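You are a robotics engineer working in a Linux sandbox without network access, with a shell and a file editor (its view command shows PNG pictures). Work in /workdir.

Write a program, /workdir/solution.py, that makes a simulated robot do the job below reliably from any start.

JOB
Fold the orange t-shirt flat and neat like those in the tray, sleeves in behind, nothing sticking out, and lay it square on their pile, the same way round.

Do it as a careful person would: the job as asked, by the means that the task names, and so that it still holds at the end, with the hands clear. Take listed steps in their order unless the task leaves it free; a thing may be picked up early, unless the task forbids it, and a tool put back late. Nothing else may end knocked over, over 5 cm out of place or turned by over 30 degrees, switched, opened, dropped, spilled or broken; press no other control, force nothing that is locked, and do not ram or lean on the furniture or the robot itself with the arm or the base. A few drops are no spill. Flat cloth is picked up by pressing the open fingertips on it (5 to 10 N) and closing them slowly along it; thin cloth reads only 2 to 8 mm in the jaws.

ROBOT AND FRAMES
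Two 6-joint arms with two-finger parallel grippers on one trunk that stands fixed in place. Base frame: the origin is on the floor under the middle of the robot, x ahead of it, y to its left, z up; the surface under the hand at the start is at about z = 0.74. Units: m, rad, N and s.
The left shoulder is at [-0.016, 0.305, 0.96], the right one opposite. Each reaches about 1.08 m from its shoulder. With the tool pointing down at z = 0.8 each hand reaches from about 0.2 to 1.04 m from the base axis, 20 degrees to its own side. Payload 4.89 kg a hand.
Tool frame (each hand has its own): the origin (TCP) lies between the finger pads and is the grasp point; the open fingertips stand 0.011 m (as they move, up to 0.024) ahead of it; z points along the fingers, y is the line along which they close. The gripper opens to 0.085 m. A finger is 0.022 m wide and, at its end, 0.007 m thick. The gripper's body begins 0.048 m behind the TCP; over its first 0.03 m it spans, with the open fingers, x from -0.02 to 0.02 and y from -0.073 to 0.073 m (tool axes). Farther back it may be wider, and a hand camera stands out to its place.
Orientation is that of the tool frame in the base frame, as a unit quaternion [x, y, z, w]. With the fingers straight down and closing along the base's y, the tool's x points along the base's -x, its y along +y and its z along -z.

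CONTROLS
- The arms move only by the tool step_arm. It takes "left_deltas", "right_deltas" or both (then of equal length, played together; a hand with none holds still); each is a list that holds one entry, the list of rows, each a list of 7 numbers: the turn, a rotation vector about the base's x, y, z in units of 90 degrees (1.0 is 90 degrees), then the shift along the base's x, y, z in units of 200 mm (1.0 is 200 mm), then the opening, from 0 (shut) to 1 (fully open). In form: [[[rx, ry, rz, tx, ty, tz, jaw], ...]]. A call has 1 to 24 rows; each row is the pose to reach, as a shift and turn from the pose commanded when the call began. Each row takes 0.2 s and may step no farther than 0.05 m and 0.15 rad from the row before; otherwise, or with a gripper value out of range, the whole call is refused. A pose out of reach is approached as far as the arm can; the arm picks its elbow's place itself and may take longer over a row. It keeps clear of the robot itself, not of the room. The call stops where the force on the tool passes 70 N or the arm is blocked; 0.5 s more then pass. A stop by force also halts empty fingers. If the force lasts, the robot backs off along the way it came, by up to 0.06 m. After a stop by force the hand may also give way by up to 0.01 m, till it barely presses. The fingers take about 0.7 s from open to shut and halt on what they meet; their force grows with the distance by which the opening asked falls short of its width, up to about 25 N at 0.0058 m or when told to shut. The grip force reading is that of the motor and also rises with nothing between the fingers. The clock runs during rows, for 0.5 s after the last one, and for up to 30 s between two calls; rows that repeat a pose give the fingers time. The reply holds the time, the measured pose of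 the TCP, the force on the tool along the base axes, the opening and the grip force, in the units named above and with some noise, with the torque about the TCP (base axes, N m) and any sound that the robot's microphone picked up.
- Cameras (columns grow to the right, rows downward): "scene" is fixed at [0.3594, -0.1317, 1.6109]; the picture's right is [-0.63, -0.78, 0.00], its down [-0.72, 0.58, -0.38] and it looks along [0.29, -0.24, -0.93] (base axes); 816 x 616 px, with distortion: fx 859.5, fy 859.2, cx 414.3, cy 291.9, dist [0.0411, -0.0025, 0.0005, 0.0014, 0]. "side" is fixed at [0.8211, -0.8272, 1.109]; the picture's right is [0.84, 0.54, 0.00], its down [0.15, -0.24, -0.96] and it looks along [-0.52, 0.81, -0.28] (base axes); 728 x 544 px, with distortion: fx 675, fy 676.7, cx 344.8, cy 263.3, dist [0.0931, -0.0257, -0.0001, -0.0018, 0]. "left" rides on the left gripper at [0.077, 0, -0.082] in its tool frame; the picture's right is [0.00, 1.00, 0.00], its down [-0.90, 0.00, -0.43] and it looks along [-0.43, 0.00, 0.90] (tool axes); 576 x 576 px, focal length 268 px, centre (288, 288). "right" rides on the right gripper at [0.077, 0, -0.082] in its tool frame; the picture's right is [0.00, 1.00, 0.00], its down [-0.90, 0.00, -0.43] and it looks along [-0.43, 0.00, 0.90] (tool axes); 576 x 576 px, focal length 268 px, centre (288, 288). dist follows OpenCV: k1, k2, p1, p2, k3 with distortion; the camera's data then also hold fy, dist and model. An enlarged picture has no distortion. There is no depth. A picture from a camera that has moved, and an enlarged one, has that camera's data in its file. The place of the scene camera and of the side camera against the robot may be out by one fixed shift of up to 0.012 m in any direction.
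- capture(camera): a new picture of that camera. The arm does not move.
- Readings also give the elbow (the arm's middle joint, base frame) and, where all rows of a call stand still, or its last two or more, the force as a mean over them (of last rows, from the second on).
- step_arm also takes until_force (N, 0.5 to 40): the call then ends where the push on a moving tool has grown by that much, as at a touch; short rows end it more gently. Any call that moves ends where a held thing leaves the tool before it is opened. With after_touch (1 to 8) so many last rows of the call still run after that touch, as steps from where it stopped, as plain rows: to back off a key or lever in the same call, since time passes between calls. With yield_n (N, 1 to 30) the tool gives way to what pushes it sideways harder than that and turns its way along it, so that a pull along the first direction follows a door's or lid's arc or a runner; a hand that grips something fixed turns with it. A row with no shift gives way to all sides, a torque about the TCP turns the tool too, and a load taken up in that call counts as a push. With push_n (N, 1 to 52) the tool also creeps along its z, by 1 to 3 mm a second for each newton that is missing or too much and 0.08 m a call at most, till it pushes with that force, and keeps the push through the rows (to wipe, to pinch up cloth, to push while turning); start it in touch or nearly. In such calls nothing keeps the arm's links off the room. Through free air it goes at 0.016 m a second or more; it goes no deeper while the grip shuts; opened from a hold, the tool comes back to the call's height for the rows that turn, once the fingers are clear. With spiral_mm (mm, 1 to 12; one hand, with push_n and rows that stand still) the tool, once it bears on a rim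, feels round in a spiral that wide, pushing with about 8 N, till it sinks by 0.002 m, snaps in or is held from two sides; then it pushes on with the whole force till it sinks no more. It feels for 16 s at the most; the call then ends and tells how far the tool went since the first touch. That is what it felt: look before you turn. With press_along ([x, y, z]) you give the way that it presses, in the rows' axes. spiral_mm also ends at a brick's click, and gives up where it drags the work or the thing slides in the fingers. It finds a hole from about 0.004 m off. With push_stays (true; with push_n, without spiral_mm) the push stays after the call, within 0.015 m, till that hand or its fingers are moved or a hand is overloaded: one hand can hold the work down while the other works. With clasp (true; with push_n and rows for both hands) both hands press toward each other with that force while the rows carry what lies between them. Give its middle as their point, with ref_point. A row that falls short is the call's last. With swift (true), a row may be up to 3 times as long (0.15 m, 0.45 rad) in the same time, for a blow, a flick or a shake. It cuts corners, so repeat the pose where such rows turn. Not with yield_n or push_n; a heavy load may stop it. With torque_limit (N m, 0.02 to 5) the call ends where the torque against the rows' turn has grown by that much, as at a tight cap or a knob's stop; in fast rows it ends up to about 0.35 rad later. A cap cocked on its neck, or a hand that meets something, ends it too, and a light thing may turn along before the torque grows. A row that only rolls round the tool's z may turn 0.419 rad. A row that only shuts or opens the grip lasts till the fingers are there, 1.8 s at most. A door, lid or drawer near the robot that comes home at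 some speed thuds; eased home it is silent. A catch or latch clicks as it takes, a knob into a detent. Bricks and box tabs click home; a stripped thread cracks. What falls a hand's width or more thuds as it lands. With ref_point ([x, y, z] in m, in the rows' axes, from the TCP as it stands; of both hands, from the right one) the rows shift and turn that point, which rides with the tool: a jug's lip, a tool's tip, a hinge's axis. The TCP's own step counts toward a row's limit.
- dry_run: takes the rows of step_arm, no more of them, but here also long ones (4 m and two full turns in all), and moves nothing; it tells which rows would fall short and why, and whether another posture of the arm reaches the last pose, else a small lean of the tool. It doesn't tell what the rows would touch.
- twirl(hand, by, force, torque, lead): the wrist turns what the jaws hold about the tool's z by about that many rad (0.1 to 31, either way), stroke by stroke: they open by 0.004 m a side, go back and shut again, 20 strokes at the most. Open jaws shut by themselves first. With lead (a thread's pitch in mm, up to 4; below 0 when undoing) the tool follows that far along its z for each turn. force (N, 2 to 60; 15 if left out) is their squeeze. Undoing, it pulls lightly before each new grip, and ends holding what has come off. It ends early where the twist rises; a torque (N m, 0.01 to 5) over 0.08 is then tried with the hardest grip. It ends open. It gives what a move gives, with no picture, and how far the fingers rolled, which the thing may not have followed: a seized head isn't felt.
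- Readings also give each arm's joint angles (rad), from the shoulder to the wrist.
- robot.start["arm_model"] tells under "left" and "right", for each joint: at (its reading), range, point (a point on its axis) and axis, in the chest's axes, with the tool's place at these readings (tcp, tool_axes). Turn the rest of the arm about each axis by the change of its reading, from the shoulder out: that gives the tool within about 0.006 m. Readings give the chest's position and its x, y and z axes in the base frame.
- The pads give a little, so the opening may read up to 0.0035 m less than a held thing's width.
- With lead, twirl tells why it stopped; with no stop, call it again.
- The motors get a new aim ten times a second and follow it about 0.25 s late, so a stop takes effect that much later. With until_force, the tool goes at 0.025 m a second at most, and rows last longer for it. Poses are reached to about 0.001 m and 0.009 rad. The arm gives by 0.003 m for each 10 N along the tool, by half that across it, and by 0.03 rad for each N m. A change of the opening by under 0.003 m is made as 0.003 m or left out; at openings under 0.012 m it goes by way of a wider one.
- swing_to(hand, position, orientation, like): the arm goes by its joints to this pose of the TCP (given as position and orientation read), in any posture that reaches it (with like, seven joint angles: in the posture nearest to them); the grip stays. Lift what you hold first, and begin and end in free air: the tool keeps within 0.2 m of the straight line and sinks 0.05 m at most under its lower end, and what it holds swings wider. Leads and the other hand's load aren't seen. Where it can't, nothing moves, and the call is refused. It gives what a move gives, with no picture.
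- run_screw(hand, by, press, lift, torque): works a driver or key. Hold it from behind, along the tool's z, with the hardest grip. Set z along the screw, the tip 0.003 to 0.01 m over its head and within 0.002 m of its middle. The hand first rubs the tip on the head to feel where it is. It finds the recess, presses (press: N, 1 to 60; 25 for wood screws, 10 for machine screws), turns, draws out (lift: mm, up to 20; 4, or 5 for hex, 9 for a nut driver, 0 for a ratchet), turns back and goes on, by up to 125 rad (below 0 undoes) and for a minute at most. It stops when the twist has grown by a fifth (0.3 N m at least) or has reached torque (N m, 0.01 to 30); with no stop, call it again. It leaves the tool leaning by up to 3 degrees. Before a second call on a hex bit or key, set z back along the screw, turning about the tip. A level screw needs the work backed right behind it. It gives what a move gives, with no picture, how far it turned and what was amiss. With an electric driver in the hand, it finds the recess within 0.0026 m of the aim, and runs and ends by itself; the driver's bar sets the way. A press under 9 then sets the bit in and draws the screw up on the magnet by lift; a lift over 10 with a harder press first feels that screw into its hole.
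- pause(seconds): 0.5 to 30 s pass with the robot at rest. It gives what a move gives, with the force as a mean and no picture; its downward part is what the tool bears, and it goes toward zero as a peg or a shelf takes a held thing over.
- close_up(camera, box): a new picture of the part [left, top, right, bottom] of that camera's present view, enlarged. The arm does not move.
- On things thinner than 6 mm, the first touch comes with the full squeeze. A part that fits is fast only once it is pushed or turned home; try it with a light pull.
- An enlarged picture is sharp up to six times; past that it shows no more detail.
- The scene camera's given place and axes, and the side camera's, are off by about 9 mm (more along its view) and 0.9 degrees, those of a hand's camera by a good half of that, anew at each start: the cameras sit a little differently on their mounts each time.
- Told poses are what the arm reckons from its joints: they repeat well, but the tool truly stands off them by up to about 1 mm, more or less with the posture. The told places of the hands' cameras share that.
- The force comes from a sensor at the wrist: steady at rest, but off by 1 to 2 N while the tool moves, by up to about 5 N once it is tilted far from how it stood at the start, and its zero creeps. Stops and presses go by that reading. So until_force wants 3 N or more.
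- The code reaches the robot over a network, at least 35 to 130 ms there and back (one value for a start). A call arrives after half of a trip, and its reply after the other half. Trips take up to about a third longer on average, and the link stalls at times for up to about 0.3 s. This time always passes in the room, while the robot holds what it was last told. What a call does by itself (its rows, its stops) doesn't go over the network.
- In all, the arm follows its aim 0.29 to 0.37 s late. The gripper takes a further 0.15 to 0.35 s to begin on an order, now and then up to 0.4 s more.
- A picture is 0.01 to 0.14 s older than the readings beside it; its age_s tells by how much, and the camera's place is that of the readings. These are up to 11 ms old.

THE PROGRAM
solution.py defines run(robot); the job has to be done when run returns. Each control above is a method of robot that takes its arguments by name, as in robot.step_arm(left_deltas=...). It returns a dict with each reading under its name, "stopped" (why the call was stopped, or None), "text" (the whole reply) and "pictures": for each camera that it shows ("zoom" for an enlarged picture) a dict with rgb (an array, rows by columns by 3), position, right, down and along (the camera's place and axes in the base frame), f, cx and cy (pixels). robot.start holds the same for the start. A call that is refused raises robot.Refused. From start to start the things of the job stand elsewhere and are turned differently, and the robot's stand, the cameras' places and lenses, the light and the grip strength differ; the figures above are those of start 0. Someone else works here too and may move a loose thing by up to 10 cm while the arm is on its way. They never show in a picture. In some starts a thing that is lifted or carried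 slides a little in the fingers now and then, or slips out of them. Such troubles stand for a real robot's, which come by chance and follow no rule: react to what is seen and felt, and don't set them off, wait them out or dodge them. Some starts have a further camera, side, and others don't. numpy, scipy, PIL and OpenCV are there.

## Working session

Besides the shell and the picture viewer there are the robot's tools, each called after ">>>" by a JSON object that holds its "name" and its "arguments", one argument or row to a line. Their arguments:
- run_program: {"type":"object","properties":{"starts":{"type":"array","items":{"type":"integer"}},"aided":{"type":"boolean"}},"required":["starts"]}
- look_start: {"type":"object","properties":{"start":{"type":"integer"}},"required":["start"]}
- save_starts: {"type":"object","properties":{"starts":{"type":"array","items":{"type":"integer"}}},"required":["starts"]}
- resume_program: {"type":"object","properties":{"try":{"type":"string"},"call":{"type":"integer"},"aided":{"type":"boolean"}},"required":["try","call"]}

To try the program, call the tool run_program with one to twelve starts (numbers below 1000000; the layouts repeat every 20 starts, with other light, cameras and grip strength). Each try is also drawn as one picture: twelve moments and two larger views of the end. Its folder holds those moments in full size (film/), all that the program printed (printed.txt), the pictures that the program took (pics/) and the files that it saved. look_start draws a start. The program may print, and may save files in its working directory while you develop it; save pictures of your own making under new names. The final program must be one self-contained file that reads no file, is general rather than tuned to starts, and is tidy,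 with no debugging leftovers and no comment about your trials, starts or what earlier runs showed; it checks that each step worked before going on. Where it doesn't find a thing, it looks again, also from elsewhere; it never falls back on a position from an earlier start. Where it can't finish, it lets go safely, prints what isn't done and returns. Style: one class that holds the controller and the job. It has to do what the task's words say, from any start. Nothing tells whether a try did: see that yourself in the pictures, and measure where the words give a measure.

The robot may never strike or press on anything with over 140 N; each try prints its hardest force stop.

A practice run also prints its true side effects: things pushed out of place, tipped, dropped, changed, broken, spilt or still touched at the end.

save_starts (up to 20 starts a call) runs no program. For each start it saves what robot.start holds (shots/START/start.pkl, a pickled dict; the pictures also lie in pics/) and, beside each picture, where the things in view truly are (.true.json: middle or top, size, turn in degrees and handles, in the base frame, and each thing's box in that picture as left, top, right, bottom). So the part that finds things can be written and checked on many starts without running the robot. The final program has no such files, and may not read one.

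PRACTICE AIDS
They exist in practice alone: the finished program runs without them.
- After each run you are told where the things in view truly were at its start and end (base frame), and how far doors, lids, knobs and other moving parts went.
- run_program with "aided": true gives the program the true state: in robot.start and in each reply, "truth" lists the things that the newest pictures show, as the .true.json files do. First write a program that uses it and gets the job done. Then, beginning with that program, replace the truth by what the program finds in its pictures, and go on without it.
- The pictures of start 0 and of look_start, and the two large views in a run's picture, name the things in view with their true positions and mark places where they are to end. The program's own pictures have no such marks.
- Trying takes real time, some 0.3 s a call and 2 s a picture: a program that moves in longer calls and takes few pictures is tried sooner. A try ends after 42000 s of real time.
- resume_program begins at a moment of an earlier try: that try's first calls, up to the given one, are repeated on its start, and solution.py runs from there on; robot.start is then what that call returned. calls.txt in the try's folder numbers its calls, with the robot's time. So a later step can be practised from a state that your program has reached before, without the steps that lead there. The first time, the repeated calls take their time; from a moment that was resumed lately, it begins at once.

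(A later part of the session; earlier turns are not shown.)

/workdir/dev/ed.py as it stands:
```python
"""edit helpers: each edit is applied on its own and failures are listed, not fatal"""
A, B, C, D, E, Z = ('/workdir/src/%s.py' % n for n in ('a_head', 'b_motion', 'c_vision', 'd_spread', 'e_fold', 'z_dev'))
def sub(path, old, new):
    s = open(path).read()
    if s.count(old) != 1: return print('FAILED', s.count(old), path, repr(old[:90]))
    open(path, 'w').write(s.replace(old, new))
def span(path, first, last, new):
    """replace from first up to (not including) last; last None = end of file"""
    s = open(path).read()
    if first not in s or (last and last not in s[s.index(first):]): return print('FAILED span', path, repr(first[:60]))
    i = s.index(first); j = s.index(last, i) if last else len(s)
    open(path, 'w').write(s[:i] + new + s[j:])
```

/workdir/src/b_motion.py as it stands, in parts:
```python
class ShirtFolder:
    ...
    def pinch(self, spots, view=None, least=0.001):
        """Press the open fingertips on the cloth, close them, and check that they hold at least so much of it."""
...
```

```bash
cd /workdir; cat src/d_spread.py src/z_dev.py; cat dev/mk.sh dev/resume.py dev/xstack.py dev/mxs.py; cat runs/029_start208/log.txt; ls runs/029_start208
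```

```text
    # ------------------------------------------------------------------ laying the shirt out with both hands

    @staticmethod
    def hold(span, drop, spots=None):
        """How the hands hold the shirt, which is taut at about span and hangs down by drop, once they have pinched it at some spots."""
        hold = dict(span=span, half=span / 2, drop=drop, splay=0.0, twist=dict.fromkeys(HANDS, 0.0))
        if spots:
            frame = between(spots["right"]["xy"], spots["left"]["xy"])
            hold.update(spots=spots, frame=frame, twist={hand: spots[hand]["yaw"] - frame[2] for hand in HANDS})
        return hold

    @staticmethod
    def lifting(hold, end, sense):
        """The stations from the pinch up to the hang, for a lay that drags to the left (sense 1) or right of the hands' line."""
        spots, start = hold["spots"], shifted(end, 0, -sense * (hold["drop"] + 0.025))
        slack = dict(hold, half=min(hold["span"], length_of(spots["left"]["xy"] - spots["right"]["xy"])) / 2)
        return [spots, {hand: dict(spot, h=max(spot["h"], 0.08), jaw=0, speed=0.24) for hand, spot in spots.items()}] + [
            abreast(hold["frame"] + share * (start - hold["frame"]), slack, rise * (hold["drop"] + 0.04), speed=0.35)
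            for share, rise in ((0.1, 0.65), (0.35, 1), (0.7, 1), (1, 1))]

    def lowering(self, hold, end, sense):
        """The stations from the hang down to the table."""
        drop = hold["drop"]
        return [abreast(shifted(end, 0, -sense * behind), hold, h, sense * lean, speed=speed) for behind, h, lean, speed in (
            (drop + 0.025, drop + 0.005, 0, 0.2), (drop / 2 + 0.012, drop / 2 + 0.005, 0.15, 0.24), (0.045, 0.036, 0.4, 0.24),
            (0, 0.018, 0.5, 0.12))] + self.leaving(end, hold, sense, 0.018)

    @staticmethod
    def leaving(end, hold, sense, h):
        """Stations that open the leaning hands and draw them off the held edge, so that it falls flat."""
        return [abreast(shifted(end, 0, sense * ahead), hold, h + rise, sense * 0.5, jaw=0.4, rows=rows, speed=speed)
                for ahead, rise, rows, speed in ((0.002, 0, 3, 0.2), (0.004, 0, 2, 0.2), (0.03, 0.04, 1, 0.15), (0.03, 0.145, 1, 0.24))]

    def lay(self, name, hold, end, sense, view=None):
        """Pinch the shirt with the hands that do not hold it yet, hang it, pull it taut, and draw it down onto the table."""
        self.history.append(name)
        turns = self.rehearse(self.lifting(hold, end, sense) + self.lowering(hold, end, sense), self.tray, 2)[1]
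        up = self.turned(self.lifting(hold, end, sense), turns)
        self.pinch({hand: spot for hand, spot in up[0].items() if spot["jaw"] > 0}, view, 0.0025 if "waist" in name else 0.001)
        self.move(up[1:])
        self.check_hold(HANDS)
        start = between(self.at["right"]["xy"], self.at["left"]["xy"])
        self.move([{hand: dict(xy=placed(start, (-INWARD[hand] * (hold["span"] / 2 + 0.035), 0)), speed=0.1) for hand in HANDS}], until_force=3)
        self.check_hold(HANDS)
        half = length_of(self.at["left"]["xy"] - self.at["right"]["xy"]) / 2 - 0.004
        self.hanging(2 * half)
        self.move(self.turned(self.lowering(dict(hold, half=half), end, sense), turns))
        self.ends = placed(end, [(half, 0), (-half, 0)])
        self.park()

    def hanging(self, span):
        pass

    # ------------------------------------------------------------------ choosing the next lay

    def shared(self, first, second):
        """The spots for the right hand to take one grip and the left another, and the cost: infinite where there is no room."""
        spots = dict(left=self.spot_for("left", second), right=self.spot_for("right", first))
        room = self.rehearse([spots, {hand: dict(spot, h=TRANSIT) for hand, spot in spots.items()}], self.tray)[0]
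        room = np.min([room, *(sampled(self.edge, spot["xy"]) - 0.015 for spot in spots.values())], axis=0)
        return spots, np.where(room > 0, 15 * lack(room, 0.025) + 0.5 * length_of(spots["left"]["lean"]), np.inf)

    def pinches(self, grips):
        """The ways to take the shirt by two of some grips: their names, the side of the hands' line that it lies on, the spots, the cost."""
        for (first, second, same, poor), side in itertools.product(HOLDS, (1, -1)):
            pair = [(first, side), (second, side * same)]
            for right, left in [pair, pair[::-1]][:1 + (first != second)] * all(key in grips for key in pair):
                spots, cost = self.shared(grips[right][0], grips[left][0])
                if first == "waist":
                    cost = cost + sum(5 * lack(0.35, abs(np.cos(spot["yaw"] - grips[left][0][..., 2]))) for spot in spots.values())
                bulk = np.sign(within(between(grip_of(*right)[:2], grip_of(*left)[:2]), (0.3, 0))[1])
                yield (right[0], left[0]), bulk, spots, cost + poor + grips[right][1] + grips[left][1]

    @staticmethod
    def hung(names):
        """For the shirt in two hands: the span, the drop, and the outline and the frame that it is laid out with, as (along, behind)."""
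        right, left = grip_of(names[0], 1)[:2], grip_of(names[1], -1 if names[0] == names[1] else 1)[:2]
        line, outline = between(right, left), mirrored(SLEEVE[2:3] * (names[0] != names[1]) + BODY)
        mirror = (1, np.sign(within(line, (0.3, 0))[1]))
        cloth, axis = within(line, outline) * mirror, within(line, [(0, 0), (1, 0)]) * mirror
        return length_of(right - left) + (0.12 if names == ("cuff", "cuff") else 0.015), cloth[:, 1].max(), joined(cloth[:, :1], abs(cloth[:, 1]) - 0.015), axis

    def lay_places(self, span, drop, cloth, sense, trays):
        """The frames that the hands may end a lay in, and their costs.  cloth is given as (along the hands' line, behind it)."""
        ends = grid(np.arange(0.24, 1.0, 0.02), np.arange(-0.6, 0.25, 0.02), np.radians(np.arange(-40, 221, 10)))
        for hand, (behind, h) in itertools.product(HANDS, ((-0.03, 0.06), (drop + 0.025, drop + 0.04))):
            ends = ends[self.spare(hand, placed(ends, (-INWARD[hand] * span / 2, -sense * behind)), h) > 0]
        ground, held = (placed(ends[:, None], np.multiply(points, (1, -sense))) for points in (cloth, [(span / 2, 0), (-span / 2, 0)]))
        free, top = np.min([sampled(self.room, ground)] + [self.tray_gap(ground, tray) for tray in trays], axis=0), sampled(self.edge, ground)
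        costs = 10 * lack(free, 0.02).max(1) + 30 * lack(free, 0).max(1) + 20 * lack(sampled(self.edge, held), 0.04).max(1)
        costs += 15 * lack(top, 0.01).mean(1) + 15 * lack(0.2, np.mean(top < 0, 1))
        strains = np.zeros(len(ends))
        for count, part in ((3000, slice(0, None, 5)), (400, slice(None))):
            order = np.argsort(costs + strains)[:count]
            ends, costs = ends[order], costs[order]
            room = self.rehearse(self.lowering(self.hold(span, drop), ends, sense)[part], self.tray)[0]
            strains = np.where(room > 0, 20 * lack(room, 0.03), np.inf)
        return ends, costs + strains

    def outlook(self, pinches, up):
        """What it will cost at best to get a shirt that lies face up, or not, into half by way of one of some pinches."""
        return np.min([np.minimum(15.0, cost + min(self.plans[names, sense, up == (sense != bulk)][1].min() for sense in (1, -1)))
                       for names, bulk, _, cost in pinches if up or "waist" not in names], axis=0)

    def foresee(self):
        """Plan the lays for every hold, each with what it will cost from there until the shirt lies in half."""
        lays = {}
        for names, sense in itertools.product({hold[:2][::way] for hold in HOLDS for way in (1, -1)}, (1, -1)):
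            span, drop, cloth, axis = self.hung(names)
            ends, costs = self.half_places(sense) if "waist" in names else self.lay_places(span, drop, cloth, sense, [self.tray])
            self.plans[names, sense, False] = ends, costs + np.inf
            self.plans[names, sense, True] = ends, costs + (0 if "waist" in names else np.inf)
            if "waist" not in names:
                hem, toward = (placed(ends, point * (1, -sense)) for point in axis)
                frames = joined(hem, bearing(toward - hem))
                grips = {key: (shifted(frames, *grip_of(*key)), 0.0) for key in itertools.product(GRIPS, (1, -1))}
                lays[names, sense] = ends, costs, list(self.pinches(grips))
        for _, ((names, sense), (ends, costs, pinches)), up in itertools.product(range(4), lays.items(), (True, False)):
            self.plans[names, sense, up] = ends, costs + 1 + self.outlook(pinches, up)

    def options(self, grips, up):
        """The lays by two of some grips, for a shirt that lies face up or not, or either way (None)."""
        for (names, bulk, spots, cost), sense in itertools.product(self.pinches(grips), (1, -1)):
            name = " and ".join(sorted(names))
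            cost += 0.6 * (self.history[-1:] == [name]) + 0.3 * self.history[-4:].count(name)
            plans = [self.plans[names, sense, face == (sense != bulk)] for face in (True, False) if up in (face, None)]
            yield name, self.hold(*self.hung(names)[:2], spots), sense, plans[0][0], cost + np.mean([plan[1] for plan in plans], axis=0)

    def best_lay(self, options):
        """The cheapest lay that the arms have room for, as (name, hold, end, sense); None if there is none."""
        least, best = np.inf, None
        for name, hold, sense, ends, costs in sorted(options, key=lambda option: option[-1].min()):
            if costs.min() < least:
                order = np.argsort(costs + 0.03 * abs(ends[:, 2] - hold["frame"][2]))[:150]
                room = self.rehearse(self.lifting(hold, ends[order], sense) + self.lowering(hold, ends[order], sense), self.tray, 2)[0]
                costs = np.where(room > 0, costs[order] + 10 * lack(room, 0.02) + 0.03 * abs(ends[order, 2] - hold["frame"][2]), np.inf)
                if costs.min() < least:
                    least, best = costs.min(), (name, hold, ends[order[costs.argmin()]], sense)
        self.chose(least, best)
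        return best

    def chose(self, *best):
        pass

    # ------------------------------------------------------------------ spreading

    def lane(self):
        """The left and the right end of a free stretch of table that both arms reach."""
        lanes = grid(np.arange(0.3, 0.9, 0.02), np.arange(-0.5, 0.15, 0.02), np.radians(np.arange(70, 171, 10)))
        ground, ends = placed(lanes[:, None], grid(np.linspace(-0.28, 0.28, 7), (-0.11, 0.11))), placed(lanes[:, None], [(0.23, 0), (-0.23, 0)])
        free = np.min([sampled(self.edge, ground), sampled(self.room, ground), self.tray_gap(ground, self.tray)], axis=0)
        cost = lack(free, 0.04).max(1) + 0.01 * abs(lanes[:, 2] - QUARTER)
        for hand in HANDS:
            cost += 3 * lack(self.spare(hand, ends, 0.58), 0.06).max(1)
        return ends[cost.argmin()]

    def draw_out(self, hand, start, end, low):
        """Hang the shirt from one hand and draw it down along the table."""
        self.go(hand, dict(h=max(self.at[hand]["h"], 0.15), speed=0.4), dict(xy=start, h=0.58, lean=(0, 0), speed=0.5), dict(rows=2),
                dict(xy=end, h=low, speed=0.36))

    def tip_grip(self, hand, points, score):
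        """The spot that pinches the best tip of cloth that a hand can get at."""
        free = np.min([sampled(self.edge, points) + 0.02, sampled(self.room, points) - 0.03, self.tray_gap(points, self.tray),
                       self.spare(hand, points, 0.0) - 0.02], axis=0)
        return self.spot_for(hand, self.tip(points, points[np.argmax(score - 5 * lack(free, 0.03))])[0])

    def take_tip(self, hand, spot, start, end, view=None):
        stations = self.prepared([{hand: spot}, {hand: dict(spot, xy=start, h=0.58)}, {hand: dict(spot, xy=end, h=0.1)}], self.tray)
        self.pinch(stations[0], view)

    def open_up(self, view):
        """Hang the shirt by a tip, twice over, to bring out two far corners; then lay it out by those."""
        (left_end, right_end), points = self.lane(), view["points"]
        tries = self.history.count("tips")
        self.history.append("tips")
        away = points - points.mean(0)
        spot = self.tip_grip("right", points, length_of(away) + 0.3 * min(tries, 1) * away @ heading(2.4 * tries))
        self.take_tip("right", spot, left_end, right_end, view)
        self.draw_out("right", left_end, right_end, 0.05)
        self.release(["right"])
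        points = self.look(disc((left_end + right_end) / 2, 0.1), 0.5)["points"]
        self.park("right")
        self.take_tip("left", self.tip_grip("left", points, length_of(points - right_end)), right_end, left_end)
        self.draw_out("left", right_end, left_end, 0.11)
        self.check_hold(["left"])
        points = points_of(self.cloth_in(self.flatten(self.photo(right_end, 0.4))))
        if len(points) < 500:
            raise RuntimeError("the trailing tip was not seen")
        spots = dict(left=dict(self.at["left"]), right=self.tip_grip("right", points, length_of(points - left_end)))
        hold, options = self.hold(0.55, 0.35, spots), []
        for sense in (1, -1):
            ends, costs = self.lay_places(0.55, 0.35, mirrored([(0, 0.25), (0.12, 0.23), (0.24, 0.12), (0.32, 0.03), (0.1, 0.08)])[:, ::-1], sense, [self.tray])
            pinches = [pinch for side in (1, -1) for pinch in self.pinches({("hem", 1): (shifted(ends, 0, -sense * 0.28), 0.0),
                                                                            ("cuff", 1): (shifted(ends, side * 0.23, 0, QUARTER), 0.0)})]
            options.append(("ends", hold, sense, ends, costs + (self.outlook(pinches, True) + self.outlook(pinches, False)) / 2))
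        lay = self.best_lay(options)
        if lay is None:
            raise RuntimeError("there is no room to lay the shirt out")
        self.lay(*lay)

    def apex_options(self, view):
        """The lays by the tip that trailed and by one of the ends that the shirt was last held by."""
        points = view["points"]
        apex = self.tip(points, points[np.argmax(abs(within(between(*self.ends[::-1]), points)[:, 1]))])[0]
        for end in self.ends:
            grip, blunt = self.tip(points, points[np.argmin(length_of(points - 2 * end + points.mean(0)))])
            yield from self.options({("hem", 1): (apex, 1.0), ("cuff", 1): (grip, 3 * blunt)}, None)

    def spread(self, view):
        """Lay the shirt out once more, in the way that promises most; in the end that is by its waist."""
        self.foresee()
        recent, options = self.history[-5:], []
        if view["score"] > (35 if "tips" in recent else 45):
            up = area(self.print_in(view, view["cloth"]) & disc(placed(view["frame"], (EMBLEM, 0)), 0.06)) > 0.001
            grips = {(name, side): (grip, doubt + 0.4 * (name != "cuff" and any(length_of(grip[:2] - end) < 0.07 for end in self.ends)))
                     for (name, side), (grip, doubt) in self.corners(view).items()}
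            options += self.options({**grips, **self.waist_grips(view)}, up if up or view["score"] > 50 else None)
        if recent[-1:] == ["ends"]:
            options += self.apex_options(view)
        lay = self.best_lay(options)
        if lay is None:
            self.open_up(view)
        else:
            self.lay(*lay, view)


import os, time, json, pickle, traceback
LIMIT = 6500
class Tap:
    def __init__(self, robot, dev): self.r, self.d, self.start, self.Refused = robot, dev, robot.start, robot.Refused
    def __getattr__(self, name):
        def call(**kw):
            d = self.d
            try: r = getattr(self.r, name)(**kw)
            except self.r.Refused as e:
                d.log("REFUSED", name, e); raise
            d.calls += 1
            if name in ("capture", "close_up"):
                d.truth = {t["name"]: t for t in r.get("truth", [])[::-1]}
                d.pic = d.npic = d.npic + 1
                k, p = next(iter(r["pictures"].items()))
                if d.save: cv2.imwrite("p%03d.jpg" % d.npic, p["rgb"][..., ::-1], [1, 95])
                d.meta.append(dict(n=d.npic, call=d.calls, cam=k, stage=d.stage, truth=d.truth, mount=d.mount, table=d.table, tray=d.tray, jaw=d.at["right"]["jaw"], **{a: b for a, b in p.items() if a != "rgb"}))
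            else:
                dt = r["time"] - d.now; d.now = r["time"]
                n = len(next(v for k, v in kw.items() if "deltas" in k)[0]) if name == "step_arm" else 0
                short = " SHORT:" + r["text"][:200].replace("\n", " ") if "short" in r.get("text", "") else ""
                d.log("  #%d %s rows %d dt %.1f %s" % (d.calls, ",".join(k[:7] for k in kw), n, dt, (r["stopped"] or "")[:110] + short),
                      *["| %s %s w%.4f F%s" % (h[0], np.round(r[h + "_position"], 3).tolist(), r[h + "_width"], np.round(r[h + "_wrist_force"], 1).tolist()) for h in HANDS if h + "_deltas" in kw])
            return r
        return call

class Dev(ShirtFolder):
    save = True
    def __init__(self, robot):
        self.t0 = time.time(); self.now = 0; self.calls = self.npic = 0; self.meta = []; self.stage = "start"; self.truth = {}
        self.number = int(os.getcwd().split("start")[-1].split("_")[0]); self.file = open("log.txt", "w")
        super().__init__(Tap(robot, self))
    def log(self, *a):
        print("[%6.1f %5.0f]" % (self.now, time.time() - self.t0), *a, file=self.file, flush=True)
    def tee(self):
        t = self.truth.get("orange t-shirt")
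        return t and "corners %s neck %s open %s top %s" % (t["own_corners"], t["neck"], t["lies_open"], t["top_z"])
    def dump(self):
        with open("meta.pkl", "wb") as f: pickle.dump(dict(meta=self.meta, tint=self.tint), f)
    def mark(self, tag, **more):
        self.meta[-1].update(more, tag=tag); self.log("PIC", self.npic, tag, self.tee()); self.dump()
    def extra(self, tag="extra"):
        if "side" in self.robot.start["pictures"]: self.robot.capture(camera="side"); self.mark(tag)
    def confirm(self, view, xy):
        try: super().confirm(view, xy)
        finally: self.mark("hover", xy=xy)
    def hanging(self, span):
        self.log("span %.3f" % span); self.extra("hang")
    def chose(self, cost, best):
        if best is None: return self.log("CHOSE nothing")
        name, hold, end, sense = best
        self.stage = name.replace(" and ", "+")
        self.log("CHOSE %s cost %.2f from %.0f end %s line %.0f drag %.0f" % (name, cost, np.degrees(hold["frame"][2]), np.round(end[:2], 3), np.degrees(end[2]), np.degrees(end[2] + sense * QUARTER)))
    def fit_shirt(self, view):
        super().fit_shirt(view); self.mark("judge", judge=(view["frame"], view["score"]), centre=view["points"].mean(0))
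        self.log("JUDGE", np.round(view["frame"], 3), "score %.0f" % view["score"], {"%s%+d" % k: round(float(v[1]), 2) for k, v in self.corners(view).items()},
                 "print", self.print_frame(view, view["cloth"]) is not None, "waist", bool(self.waist_grips(view)), "halved", self.halved(view))
    def advance(self):
        if self.save:
            state = {k: v for k, v in vars(self).items() if k in ("table", "at", "middle", "mount", "tint", "tray", "tray_size", "tray_home", "tub", "tub_size", "tub_home", "pile", "pile_size", "pile_top", "history", "ends", "shoulder")}
            state["top"] = None if self.edge is None else np.packbits(self.edge > 0)
            with open("state%d.pkl" % self.calls, "wb") as f: pickle.dump(state, f)
        self.log("ADVANCE after call", self.calls)
        if time.time() - self.t0 > LIMIT and self.history[-1:] not in (["waist and waist"], ["side"]): self.log("OUT OF TIME"); print("OUT OF TIME"); return True
        return super().advance()
    def troubled(self, trouble):
        self.log("TROUBLE", trouble); self.troubles = getattr(self, "troubles", 0) + 1
    def calibrate(self):
        super().calibrate(); self.log("CAL", np.round(np.degrees(self.mount[:3]), 2), np.round(self.mount[3:] * 1000, 1), "table %.4f top %.4f" % (self.table, self.pile_top))
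    def find_pile(self):
        out = super().find_pile(); self.mark("pile", frame=out, box=(-0.2, 0.2, -0.2, 0.2), level=self.pile_top); t = self.truth.get("folded club shirt"); u = self.truth.get("shirt tray")
        self.log("PILE", np.round(out[:2], 3), "%.1f" % np.degrees(out[2]), np.round(self.pile_size, 3), t and (t["centre"], t["yaw"]), "tray", np.round(self.tray, 3), np.round(self.tray_size, 3), u and (u["centre"], u["yaw"])); return out
    def find_tub(self):
        super().find_tub(); self.mark("tub", frame=self.tub, box=(-0.25, 0.25, -0.2, 0.2), level=0.085); t = self.truth.get("wash tub")
        self.log("TUB", np.round(self.tub[:2], 3), "%.1f" % np.degrees(self.tub[2]), np.round(self.tub_size, 3), t and (t["centre"], t["yaw"] + 90))
    def slide_tub(self, goal):
        self.log("TUBGOAL", np.round(goal, 3)); super().slide_tub(goal)
    def slide_tray(self, goal):
        self.log("SLIDE", np.round(self.tray, 3), "to", np.round(goal, 3)); super().slide_tray(goal); self.log("SLID", np.round(self.tray, 3))
    def open_up(self, view):
        self.stage = "tips"; self.log("OPEN"); super().open_up(view)
    def stack(self, view):
        self.stage = "stack"; self.log("STACK"); super().stack(view)
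    def neat_on_pile(self):
        pile = shifted(self.tray, *self.pile)
        for height, yaw in ((0.32, 0.0), (0.16, -1.57)):
            self.photo(pile[:2], height, yaw); self.mark("final", frame=pile, box=(-0.2, 0.2, -0.2, 0.2), level=self.pile_top + 0.015)
        self.extra("final")
        out = super().neat_on_pile(); self.log("NEAT", out, self.truth.get("orange t-shirt")); return out

def run(robot):
    d = Dev(robot)
    try: d.run()
    except Exception as e:
        d.log(traceback.format_exc()); print("CRASH", repr(e)[:150])
    print(" ".join(h.replace(" and ", "+") for h in d.history)); d.dump()
cd /workdir/src && cat a_head.py b_motion.py c_vision.py d_spread.py e_fold.py z_dev.py > ../solution.py

def restore(robot, run, state, cls=None):
    """A Dev for a resumed try, from a saved state of an earlier run."""
    k = int(run.split("start")[-1].split("_")[0]) % 20
    first = pickle.load(open("/workdir/shots/%d/start.pkl" % k, "rb"))
    for key in ("arm_model", "chest position"): robot.start.setdefault(key, first[key])
    robot.start["pictures"] = first["pictures"]
    for key in first:
        if key.startswith(("left_", "right_")): robot.start.setdefault(key, first[key])
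    d = (cls or Dev)(robot)
    saved = pickle.load(open("/workdir/runs/%s/state%d.pkl" % (run, state), "rb")); top = saved.pop("top"); saved.pop("at"); vars(d).update(saved)
    d.edge = None if top is None else depth_in(np.unpackbits(top)[:MAP_SIZE[0] * MAP_SIZE[1]].reshape(MAP_SIZE[::-1]) > 0)
    d.now = robot.start["time"]; d.at = {hand: d.spot_of(hand) for hand in HANDS}
    return d

def run(robot):
    d = restore(robot, *BASE)
    try: experiment(d)
    except Exception as e:
        d.log(traceback.format_exc()); print("CRASH", repr(e)[:150])
    d.dump()

def experiment(d):
    d.pile_top = 0.046; d.room = np.ones_like(d.edge); d.tray_home = d.tray; d.tray = np.array(BERTH); d.history.append("x")
    d.slide_tray = lambda goal: None; d.plan_berth = lambda cloth: None
    d.stack(d.look(disc(np.array(CLOTH), 0.1))); d.neat_on_pile()
"""build a stacking experiment: python3 dev/mxs.py run [extra file]; prints the call to resume at"""
import sys,re,os,numpy as np
tab={}
for run in sys.argv[1].split(','):
    L=open('/workdir/runs/%s/log.txt'%run).read().split('\n'); i=[k for k,l in enumerate(L) if 'STACK' in l][0]
    state=int([l for l in L[:i] if 'ADVANCE' in l][-1].split()[-1]); j=[k for k in range(i,len(L)) if 'SLID ' in L[k]][0]
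    berth=[float(x) for x in L[j].split('SLID')[1].strip(' []').split()]; call=int(re.search(r'#(\d+)',L[j+1]).group(1))
    neck=eval(re.search(r'neck (\[[^\]]*\])',L[j+2]).group(1)); tab[int(run.split('start')[1])]=((run,state),berth,neck[:2]); print(run,'call',call)
os.system('sh /workdir/dev/mk.sh')
with open('/workdir/solution.py','a') as f:
    f.write(open('/workdir/dev/resume.py').read()+open('/workdir/dev/xstack.py').read()+'\nBASE,BERTH,CLOTH=%r[int(os.getcwd().split("start")[-1].split("_")[0])]\n'%tab)
    for x in sys.argv[2:]: f.write(open(x).read())
[ 287.6     1]   #1 right_d,swift rows 5 dt 2.0  | r [0.558, -0.014, 1.314] w0.0851 F[-0.3, -0.3, 0.1]
[ 287.6     2] STACK
[ 289.4     3]   #3 right_d,swift rows 5 dt 1.8  | r [0.59, -0.453, 1.184] w0.0851 F[-0.2, 0.3, -0.2]
[ 289.4     4] PIC 2 pile corners [[0.499, 0.151, 0.742], [0.602, -0.169, 0.742], [0.545, -0.203, 0.765], [0.373, 0.14, 0.749]] neck [0.56, -0.014, 0.747] open 0.5 top 0.778
[ 289.4     4] PILE [ 0.544 -0.449] -3.7 [0.221 0.198] ([0.547, -0.447, 0.776], -93.0) tray [ 0.547 -0.453 -0.056] [0.32 0.27] ([0.545, -0.454, 0.747], -94.0)
[ 290.7     5]   #5 right_d,swift rows 2 dt 1.3  | r [0.591, -0.453, 1.184] w0.0851 F[-0.3, 0.5, -0.1]
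[ 290.7     5] PIC 3 pile corners [[0.499, 0.151, 0.742], [0.602, -0.169, 0.742], [0.545, -0.203, 0.765], [0.373, 0.14, 0.749]] neck [0.56, -0.014, 0.747] open 0.5 top 0.778
[ 290.7     5] PILE [ 0.545 -0.449] -3.7 [0.221 0.198] ([0.547, -0.447, 0.776], -93.0) tray [ 0.547 -0.454 -0.057] [0.319 0.269] ([0.545, -0.454, 0.747], -94.0)
[ 293.5     7]   #7 right_d,swift rows 5 dt 2.8  | r [0.463, -0.042, 1.184] w0.0851 F[-0.1, 0.0, -0.1]
[ 295.0     9]   #9 right_d,swift rows 3 dt 1.5  | r [0.489, 0.08, 0.926] w0.0421 F[-0.4, 0.0, -0.8]
[ 295.0     9] PIC 5 hover corners [[0.499, 0.151, 0.742], [0.602, -0.169, 0.742], [0.545, -0.203, 0.765], [0.373, 0.14, 0.749]] neck [0.56, -0.014, 0.747] open 0.5 top 0.778
[ 298.1    11]   #11 left_de,swift rows 7 dt 3.1  | l [0.325, 0.019, 0.927] w0.0423 F[0.3, 0.8, 0.9]
[ 300.1    12]   #12 left_de,right_d rows 2 dt 2.0  | l [0.324, 0.019, 0.877] w0.0423 F[0.6, 0.1, 0.2] | r [0.488, 0.081, 0.876] w0.0421 F[0.4, -0.1, -0.5]
[ 305.1    21]   #13 left_de,right_d,until_f rows 6 dt 5.0  | l [0.324, 0.019, 0.771] w0.0423 F[-0.1, -0.6, 1.2] | r [0.488, 0.08, 0.771] w0.0421 F[0.0, 0.5, -0.5]
[ 308.3    60]   #14 left_de,right_d,push_n,press_a rows 11 dt 3.2  | l [0.325, 0.018, 0.768] w0.0044 F[2.4, 1.0, 8.5] | r [0.49, 0.081, 0.769] w0.0069 F[1.7, -0.2, 8.4]
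[ 308.3    60] Traceback (most recent call last):
  File "solution.py", line 1452, in run
    try: experiment(d)
         ~~~~~~~~~~^^^
  File "solution.py", line 1460, in experiment
    d.stack(d.look(disc(np.array(CLOTH), 0.1))); d.neat_on_pile()
    ~~~~~~~^^^^^^^^^^^^^^^^^^^^^^^^^^^^^^^^^^^^
  File "solution.py", line 1421, in stack
    self.stage = "stack"; self.log("STACK"); super().stack(view)
                                             ~~~~~~~~~~~~~^^^^^^
  File "solution.py", line 1249, in stack
    self.pinch(stations[0], view, 0.005 - 0.001 * tries)
    ~~~~~~~~~~^^^^^^^^^^^^^^^^^^^^^^^^^^^^^^^^^^^^^^^^^^
  File "solution.py", line 482, in pinch
    self.check_hold(spots, least)
    ~~~~~~~~~~~~~~~^^^^^^^^^^^^^^
  File "solution.py", line 487, in check_hold
    raise RuntimeError("the %s hand holds too little cloth" % hand)
RuntimeError: the left hand holds too little cloth

calls.txt
film
film.png
log.txt
meta.pkl
p001.jpg
p002.jpg
p003.jpg
p004.jpg
p005.jpg
pics
printed.txt
solution.py
```

```bash
cd /workdir; ls -la --time-style=full-iso runs/029_start208 | head; ls -ld --time-style=full-iso runs/028_start356 solution.py; for k in 208 200 201 213 205 218; do grep -m1 "STACK" runs/022_start$k/log.txt; done; cat dev/finals.py
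```

```text
total 1760
drwxr-xr-x  4 agent agent    4096 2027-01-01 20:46:07.311758474 +0000 .
drwxr-xr-x 94 agent agent    4096 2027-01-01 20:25:11.971698461 +0000 ..
-rw-r--r--  1 agent agent    3296 1970-01-01 00:00:00.000000000 +0000 calls.txt
drwxr-xr-x  2 agent agent    4096 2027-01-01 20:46:07.303758474 +0000 film
-rw-r--r--  1 agent agent 1283402 1970-01-01 00:00:00.000000000 +0000 film.png
-rw-r--r--  1 agent agent    2867 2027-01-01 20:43:25.231750726 +0000 log.txt
-rw-r--r--  1 agent agent    5583 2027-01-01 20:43:25.239078785 +0000 meta.pkl
-rw-r--r--  1 agent agent   80688 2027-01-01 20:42:27.308904223 +0000 p001.jpg
-rw-r--r--  1 agent agent   72789 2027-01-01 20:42:29.200348881 +0000 p002.jpg
drwxr-xr-x 4 agent agent  4096 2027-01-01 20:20:04.495683762 +0000 runs/028_start356
-rw-r--r-- 1 agent agent 86306 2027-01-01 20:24:48.604329022 +0000 solution.py
[ 265.5  1515] STACK
[ 316.3  1694] STACK
[ 222.6  1273] STACK
[ 585.0  3057] STACK
[1080.7  5280] STACK
[ 634.5  3066] STACK
"""final packets in the true pile frame: python3 finals.py out runs.."""
from off import *
globals().update({k: v for k, v in vars(S).items() if not k.startswith('__')})
ims=[]
for run in sys.argv[2:]:
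    f=folder(run); ns=[m['n'] for m in f.meta.values() if m.get('tag')=='final' and m['cam']=='right']
    if not ns: continue
    n=ns[-2] if len(ns)>1 else ns[-1]; m=f.meta[n]; t=m['truth'].get('folded club shirt'); f.mount=m['mount']
    fr=m['frame'] if t is None else np.array([*t['centre'][:2],m['frame'][2]+wrap(np.radians(t['yaw'])-m['frame'][2],QUARTER)])
    im,to=in_frame(f,f.pic(n),fr,0.0008,(-.17,.17,-.15,.15),0.06)
    for d,c in ((0,(0,255,0)),(.03,(0,0,255)),(-.05,(255,0,0))): cv2.polylines(im,[to(rectangle(np.array([.244,.215])+d))],True,c,1)
    s=m['truth'].get('orange t-shirt')
    if s:
        for p in to(within(fr,np.array(s['corners'])[:,:2])): cv2.circle(im,tuple(p.tolist()),4,(255,255,0),-1)
        for p in to(within(fr,np.array(s['own_corners']+[s['neck']])[:,:2])): cv2.circle(im,tuple(p.tolist()),3,(255,0,255),-1)
    cv2.putText(im,'%s top %s'%(run[9:],s and s['top_z']),(5,18),0,.6,(0,0,0),2); ims.append(im)
while len(ims)%4: ims.append(ims[0]*0)
cv2.imwrite(sys.argv[1],np.vstack([np.hstack(ims[i:i+4]) for i in range(0,len(ims),4)]))
```

View /workdir/runs/029_start208/p004.jpg

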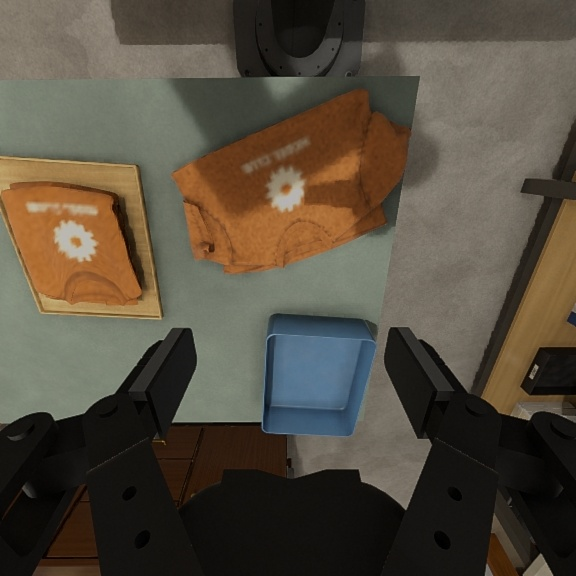

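```bash
cd /workdir; PYTHONPATH=dev python3 -c "
from ed import *
sub(E,'self.pinch(stations[0], view, 0.005 - 0.001 * tries)','self.pinch(stations[0], view, 0.003)')
"; python3 dev/mxs.py 022_start208,022_start200,022_start201
```

```text
022_start208 call 154
022_start200 call 173
022_start201 call 133
```

>>> {"name": "resume_program", "arguments": {
  "try": "022_start208",
  "call": 154,
  "aided": true
}}

```text
start 208: the program ran to its end; ended at 328 s after 24 calls; force stops 0; side effects: club tray was pushed out of place; picture: runs/030_start208/film.png
truly, at the start (base frame, m): orange t-shirt middle [0.529, -0.31, 0.775], its own corners (two of the hem, then the upper outer ends) [[0.448, -0.305, 0.742], [0.524, -0.287, 0.741], [0.546, -0.408, 0.741], [0.468, -0.237, 0.743]], the middle of its top edge [0.62, -0.363, 0.741], 17% lying open; folded club shirt middle [0.507, -0.724, 0.776], turned -93.0 degrees; folded club shirt middle [0.505, -0.736, 0.755], turned -96.0 degrees; shirt tray middle [0.506, -0.731, 0.747], turned -95.0 degrees
truly, at the end (base frame, m): orange t-shirt middle [0.532, -0.449, 0.8], its own corners (two of the hem, then the upper outer ends) [[0.669, -0.397, 0.785], [0.62, -0.456, 0.788], [0.523, -0.398, 0.795], [0.556, -0.449, 0.806]], the middle of its top edge [0.648, -0.468, 0.794], 28% lying open; folded club shirt middle [0.547, -0.447, 0.776], turned -93.0 degrees; folded club shirt middle [0.544, -0.458, 0.755], turned -95.0 degrees; shirt tray middle [0.545, -0.454, 0.747], turned -94.0 degrees
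```

```bash
cd /workdir; cut -c1-200 runs/030_start208/log.txt | tail -22; PYTHONPATH=dev python3 dev/finals.py view/a.png 030_start208 022_start208
```

```text
[ 290.6     5]   #5 right_d,swift rows 2 dt 1.3  | r [0.591, -0.454, 1.184] w0.0851 F[-0.3, 0.1, 0.0]
[ 290.6     5] PIC 3 pile corners [[0.499, 0.151, 0.742], [0.602, -0.169, 0.742], [0.545, -0.203, 0.765], [0.373, 0.14, 0.749]] neck [0.56, -0.014, 0.747] open 0.5 top 0.778
[ 290.6     5] PILE [ 0.544 -0.449] -3.7 [0.221 0.198] ([0.547, -0.447, 0.776], -93.0) tray [ 0.547 -0.454 -0.058] [0.319 0.269] ([0.545, -0.454, 0.747], -94.0)
[ 292.4     7]   #7 right_d,swift rows 5 dt 1.8  | r [0.462, -0.041, 1.184] w0.0851 F[0.0, 0.1, -0.2]
[ 293.8     8]   #9 right_d,swift rows 3 dt 1.4  | r [0.488, 0.08, 0.926] w0.0421 F[-0.2, 0.3, -0.4]
[ 293.8     9] PIC 5 hover corners [[0.499, 0.151, 0.742], [0.602, -0.169, 0.742], [0.545, -0.203, 0.765], [0.373, 0.14, 0.749]] neck [0.56, -0.014, 0.747] open 0.5 top 0.778
[ 296.9    11]   #11 left_de,swift rows 7 dt 3.1  | l [0.325, 0.019, 0.927] w0.0423 F[0.2, 0.8, 0.7]
[ 298.9    12]   #12 left_de,right_d rows 2 dt 2.0  | l [0.325, 0.019, 0.877] w0.0423 F[0.4, 0.4, 0.9] | r [0.488, 0.08, 0.877] w0.0421 F[-0.1, 0.2, -0.4]
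[ 303.8    22]   #13 left_de,right_d,until_f rows 6 dt 4.9  | l [0.324, 0.019, 0.772] w0.0423 F[0.0, 0.3, 1.5] | r [0.488, 0.081, 0.771] w0.0421 F[-0.1, 0.0, -0.2]
[ 306.7    61]   #14 left_de,right_d,push_n,press_a rows 11 dt 2.9  | l [0.325, 0.019, 0.768] w0.0044 F[2.0, 1.3, 6.2] | r [0.49, 0.081, 0.768] w0.0069 F[1.5, -0.4, 8.6]
[ 311.4   112]   #15 left_de,right_d,swift rows 15 dt 4.7  | l [0.443, -0.339, 1.196] w0.0039 F[1.0, 0.9, 0.1] | r [0.626, -0.35, 1.196] w0.0064 F[-0.6, 0.0, -0.9]
[ 311.4   112] span 0.000
[ 311.4   114] PIC 6 hang corners [[0.669, -0.332, 1.129], [0.628, -0.338, 0.891], [0.526, -0.393, 0.825], [0.558, -0.322, 1.051]] neck [0.65, -0.363, 1.072] open 0.11 top 1.192
[ 318.5   194]   #17 left_de,right_d rows 24 dt 7.1  | l [0.446, -0.347, 0.827] w0.0085 F[0.8, 1.6, 0.4] | r [0.625, -0.353, 0.825] w0.0115 F[0.6, 1.6, -1.5]
[ 321.6   215]   #18 left_de,right_d rows 9 dt 3.1  | l [0.447, -0.318, 0.972] w0.0345 F[0.2, 2.2, -0.6] | r [0.626, -0.324, 0.97] w0.0345 F[0.5, 1.4, -1.9]
[ 324.1   217]   #19 left_de,swift rows 8 dt 2.5  | l [0.48, 0.421, 1.161] w0.0851 F[0.1, 1.1, 0.0]
[ 326.0   218]   #20 right_d,swift rows 3 dt 1.9  | r [0.569, -0.45, 1.08] w0.0851 F[0.0, 0.3, -0.3]
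[ 326.0   219] PIC 7 final corners [[0.669, -0.397, 0.785], [0.62, -0.456, 0.788], [0.523, -0.398, 0.795], [0.556, -0.449, 0.806]] neck [0.648, -0.468, 0.794] open 0.28 top 0.827
[ 327.8   220]   #22 right_d,swift rows 5 dt 1.8  | r [0.543, -0.495, 0.92] w0.0851 F[0.4, -0.3, -0.4]
[ 327.8   221] PIC 8 final corners [[0.669, -0.397, 0.785], [0.62, -0.456, 0.788], [0.523, -0.398, 0.795], [0.556, -0.449, 0.806]] neck [0.648, -0.468, 0.794] open 0.28 top 0.827
[ 327.8   222] PIC 9 final corners [[0.669, -0.397, 0.785], [0.62, -0.456, 0.788], [0.523, -0.398, 0.795], [0.556, -0.449, 0.806]] neck [0.648, -0.468, 0.794] open 0.28 top 0.827
[ 327.8   222] NEAT True {'name': 'orange t-shirt', 'centre': [0.532, -0.449, 0.8], 'corners': [[0.672, -0.354, 0.787], [0.439, -0.345, 0.812], [0.408, -0.533, 0.804], [0.657, -0.534, 0.797]], 'top_z'Traceback (most recent call last):
  File "/workdir/dev/finals.py", line 2, in <module>
    from off import *
  File "/workdir/dev/off.py", line 2, in <module>
    import sys, pickle, cv2, numpy as np, importlib.util
ModuleNotFoundError: No module named 'cv2'
```

View /workdir/view/a.png

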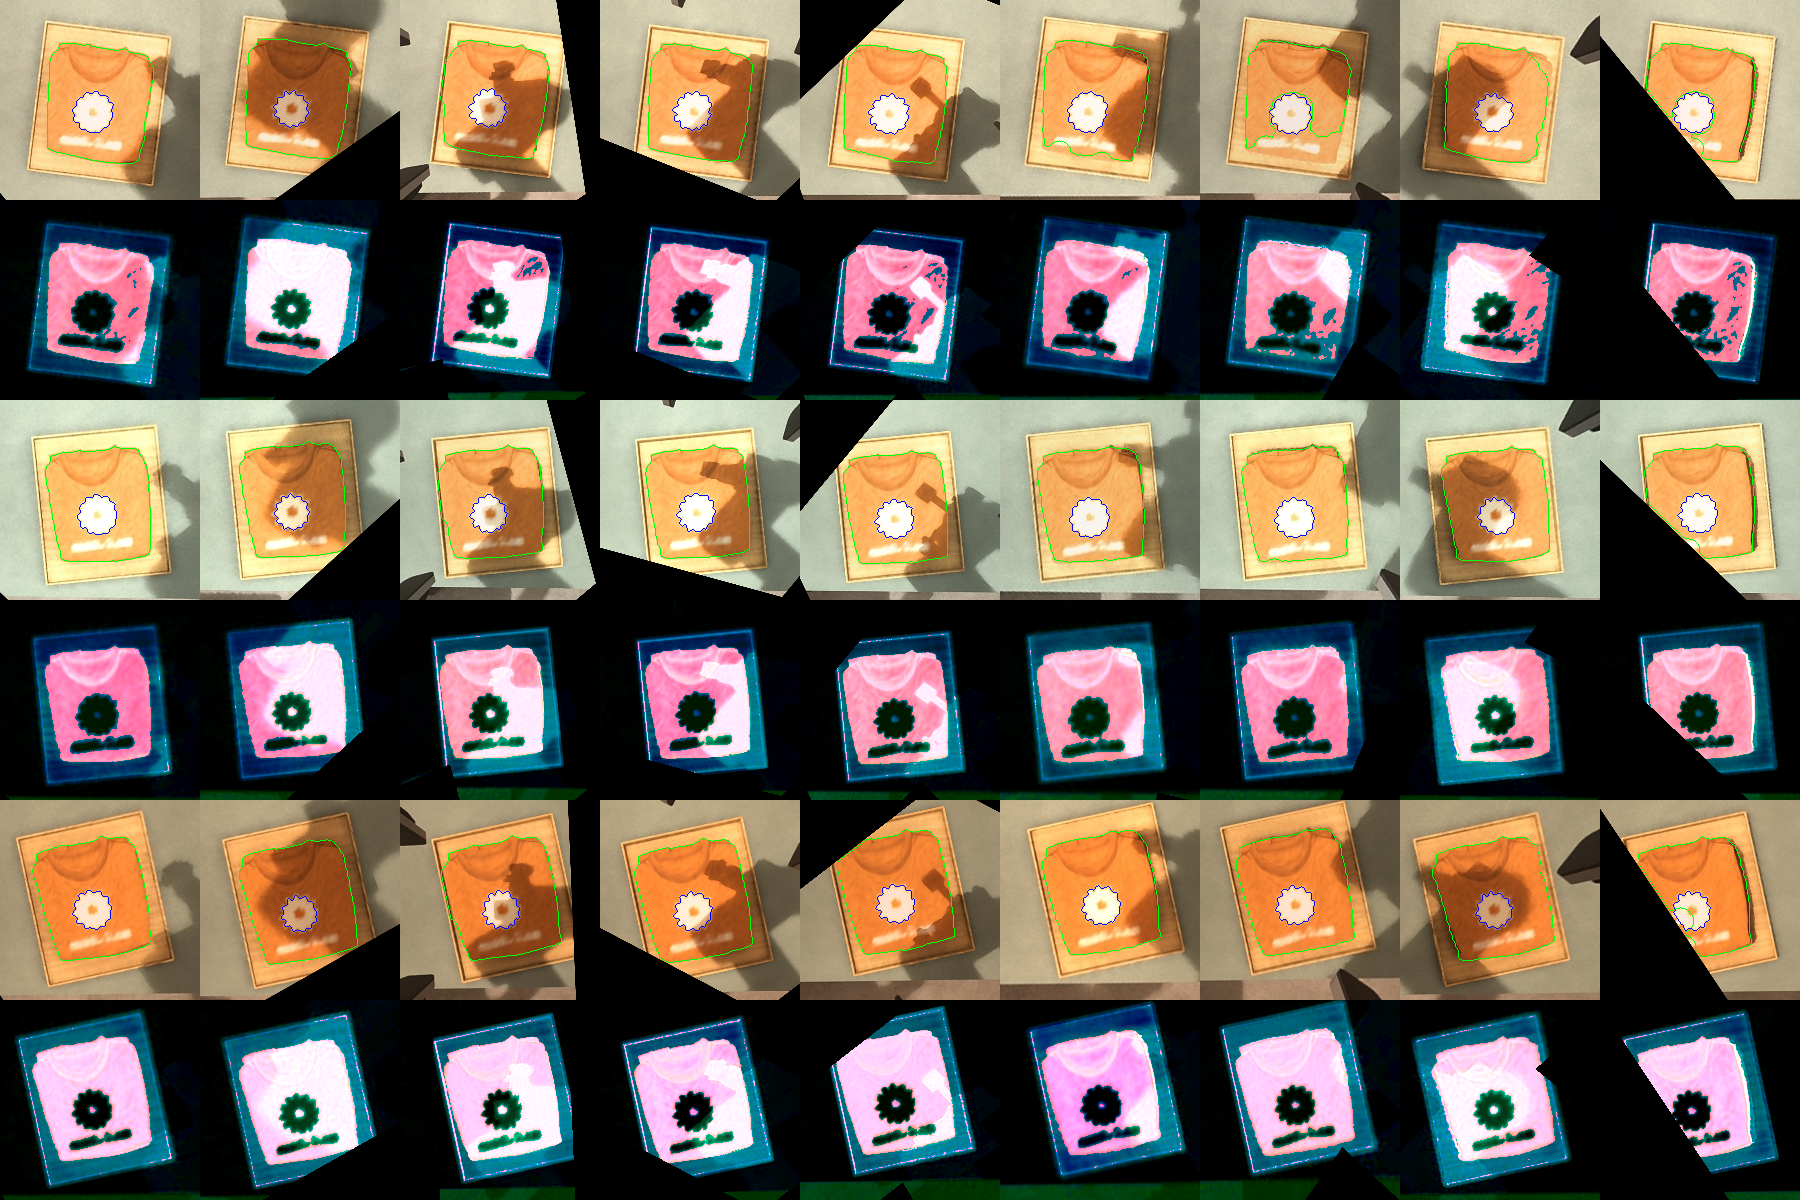

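```bash
cd /workdir; echo $PYTHONPATH; python3 dev/finals.py view/a.png 030_start208 022_start208 && python3 -c "
import cv2; a=cv2.imread('view/a.png'); a=a[:,:a.shape[1]//2]; b=cv2.imread('runs/030_start208/p006.jpg'); c=cv2.imread('runs/030_start208/p008.jpg')
h=a.shape[0]; r=lambda i: cv2.resize(i,(i.shape[1]*h//i.shape[0],h)); import numpy as np; cv2.imwrite('view/a.png',np.hstack([a,r(b),r(c)]))"
```

```text
  File "/workdir/dev/finals.py", line 2, in <module>
    from off import *
  File "/workdir/dev/off.py", line 8, in <module>
    S = load_solution(os.environ.get('SOL', '/workdir/solution.py'))
  File "/workdir/dev/off.py", line 6, in load_solution
    spec = importlib.util.spec_from_file_location('sol', path); m = importlib.util.module_from_spec(spec); spec.loader.exec_module(m); return m
                                                                                                           ~~~~~~~~~~~~~~~~~~~~~~~^^^
  File "/workdir/solution.py", line 1462, in <module>
    BASE,BERTH,CLOTH={208: (('022_start208', 134), [0.546, -0.453, -0.059], [0.56, -0.014]), 200: (('022_start200', 152), [0.542, -0.477, -0.149], [0.655, -0.061]), 201: (('022_start201', 112), [0.443, -0.276, -0.085], [0.88, -0.365])}[int(os.getcwd().split("start")[-1].split("_")[0])]
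                                                                                                                                                                                                                                            ~~~^^^^^^^^^^^^^^^^^^^^^^^^^^^^^^^^^^^^^^^^^^^^^^
ValueError: invalid literal for int() with base 10: '/workdir'
```

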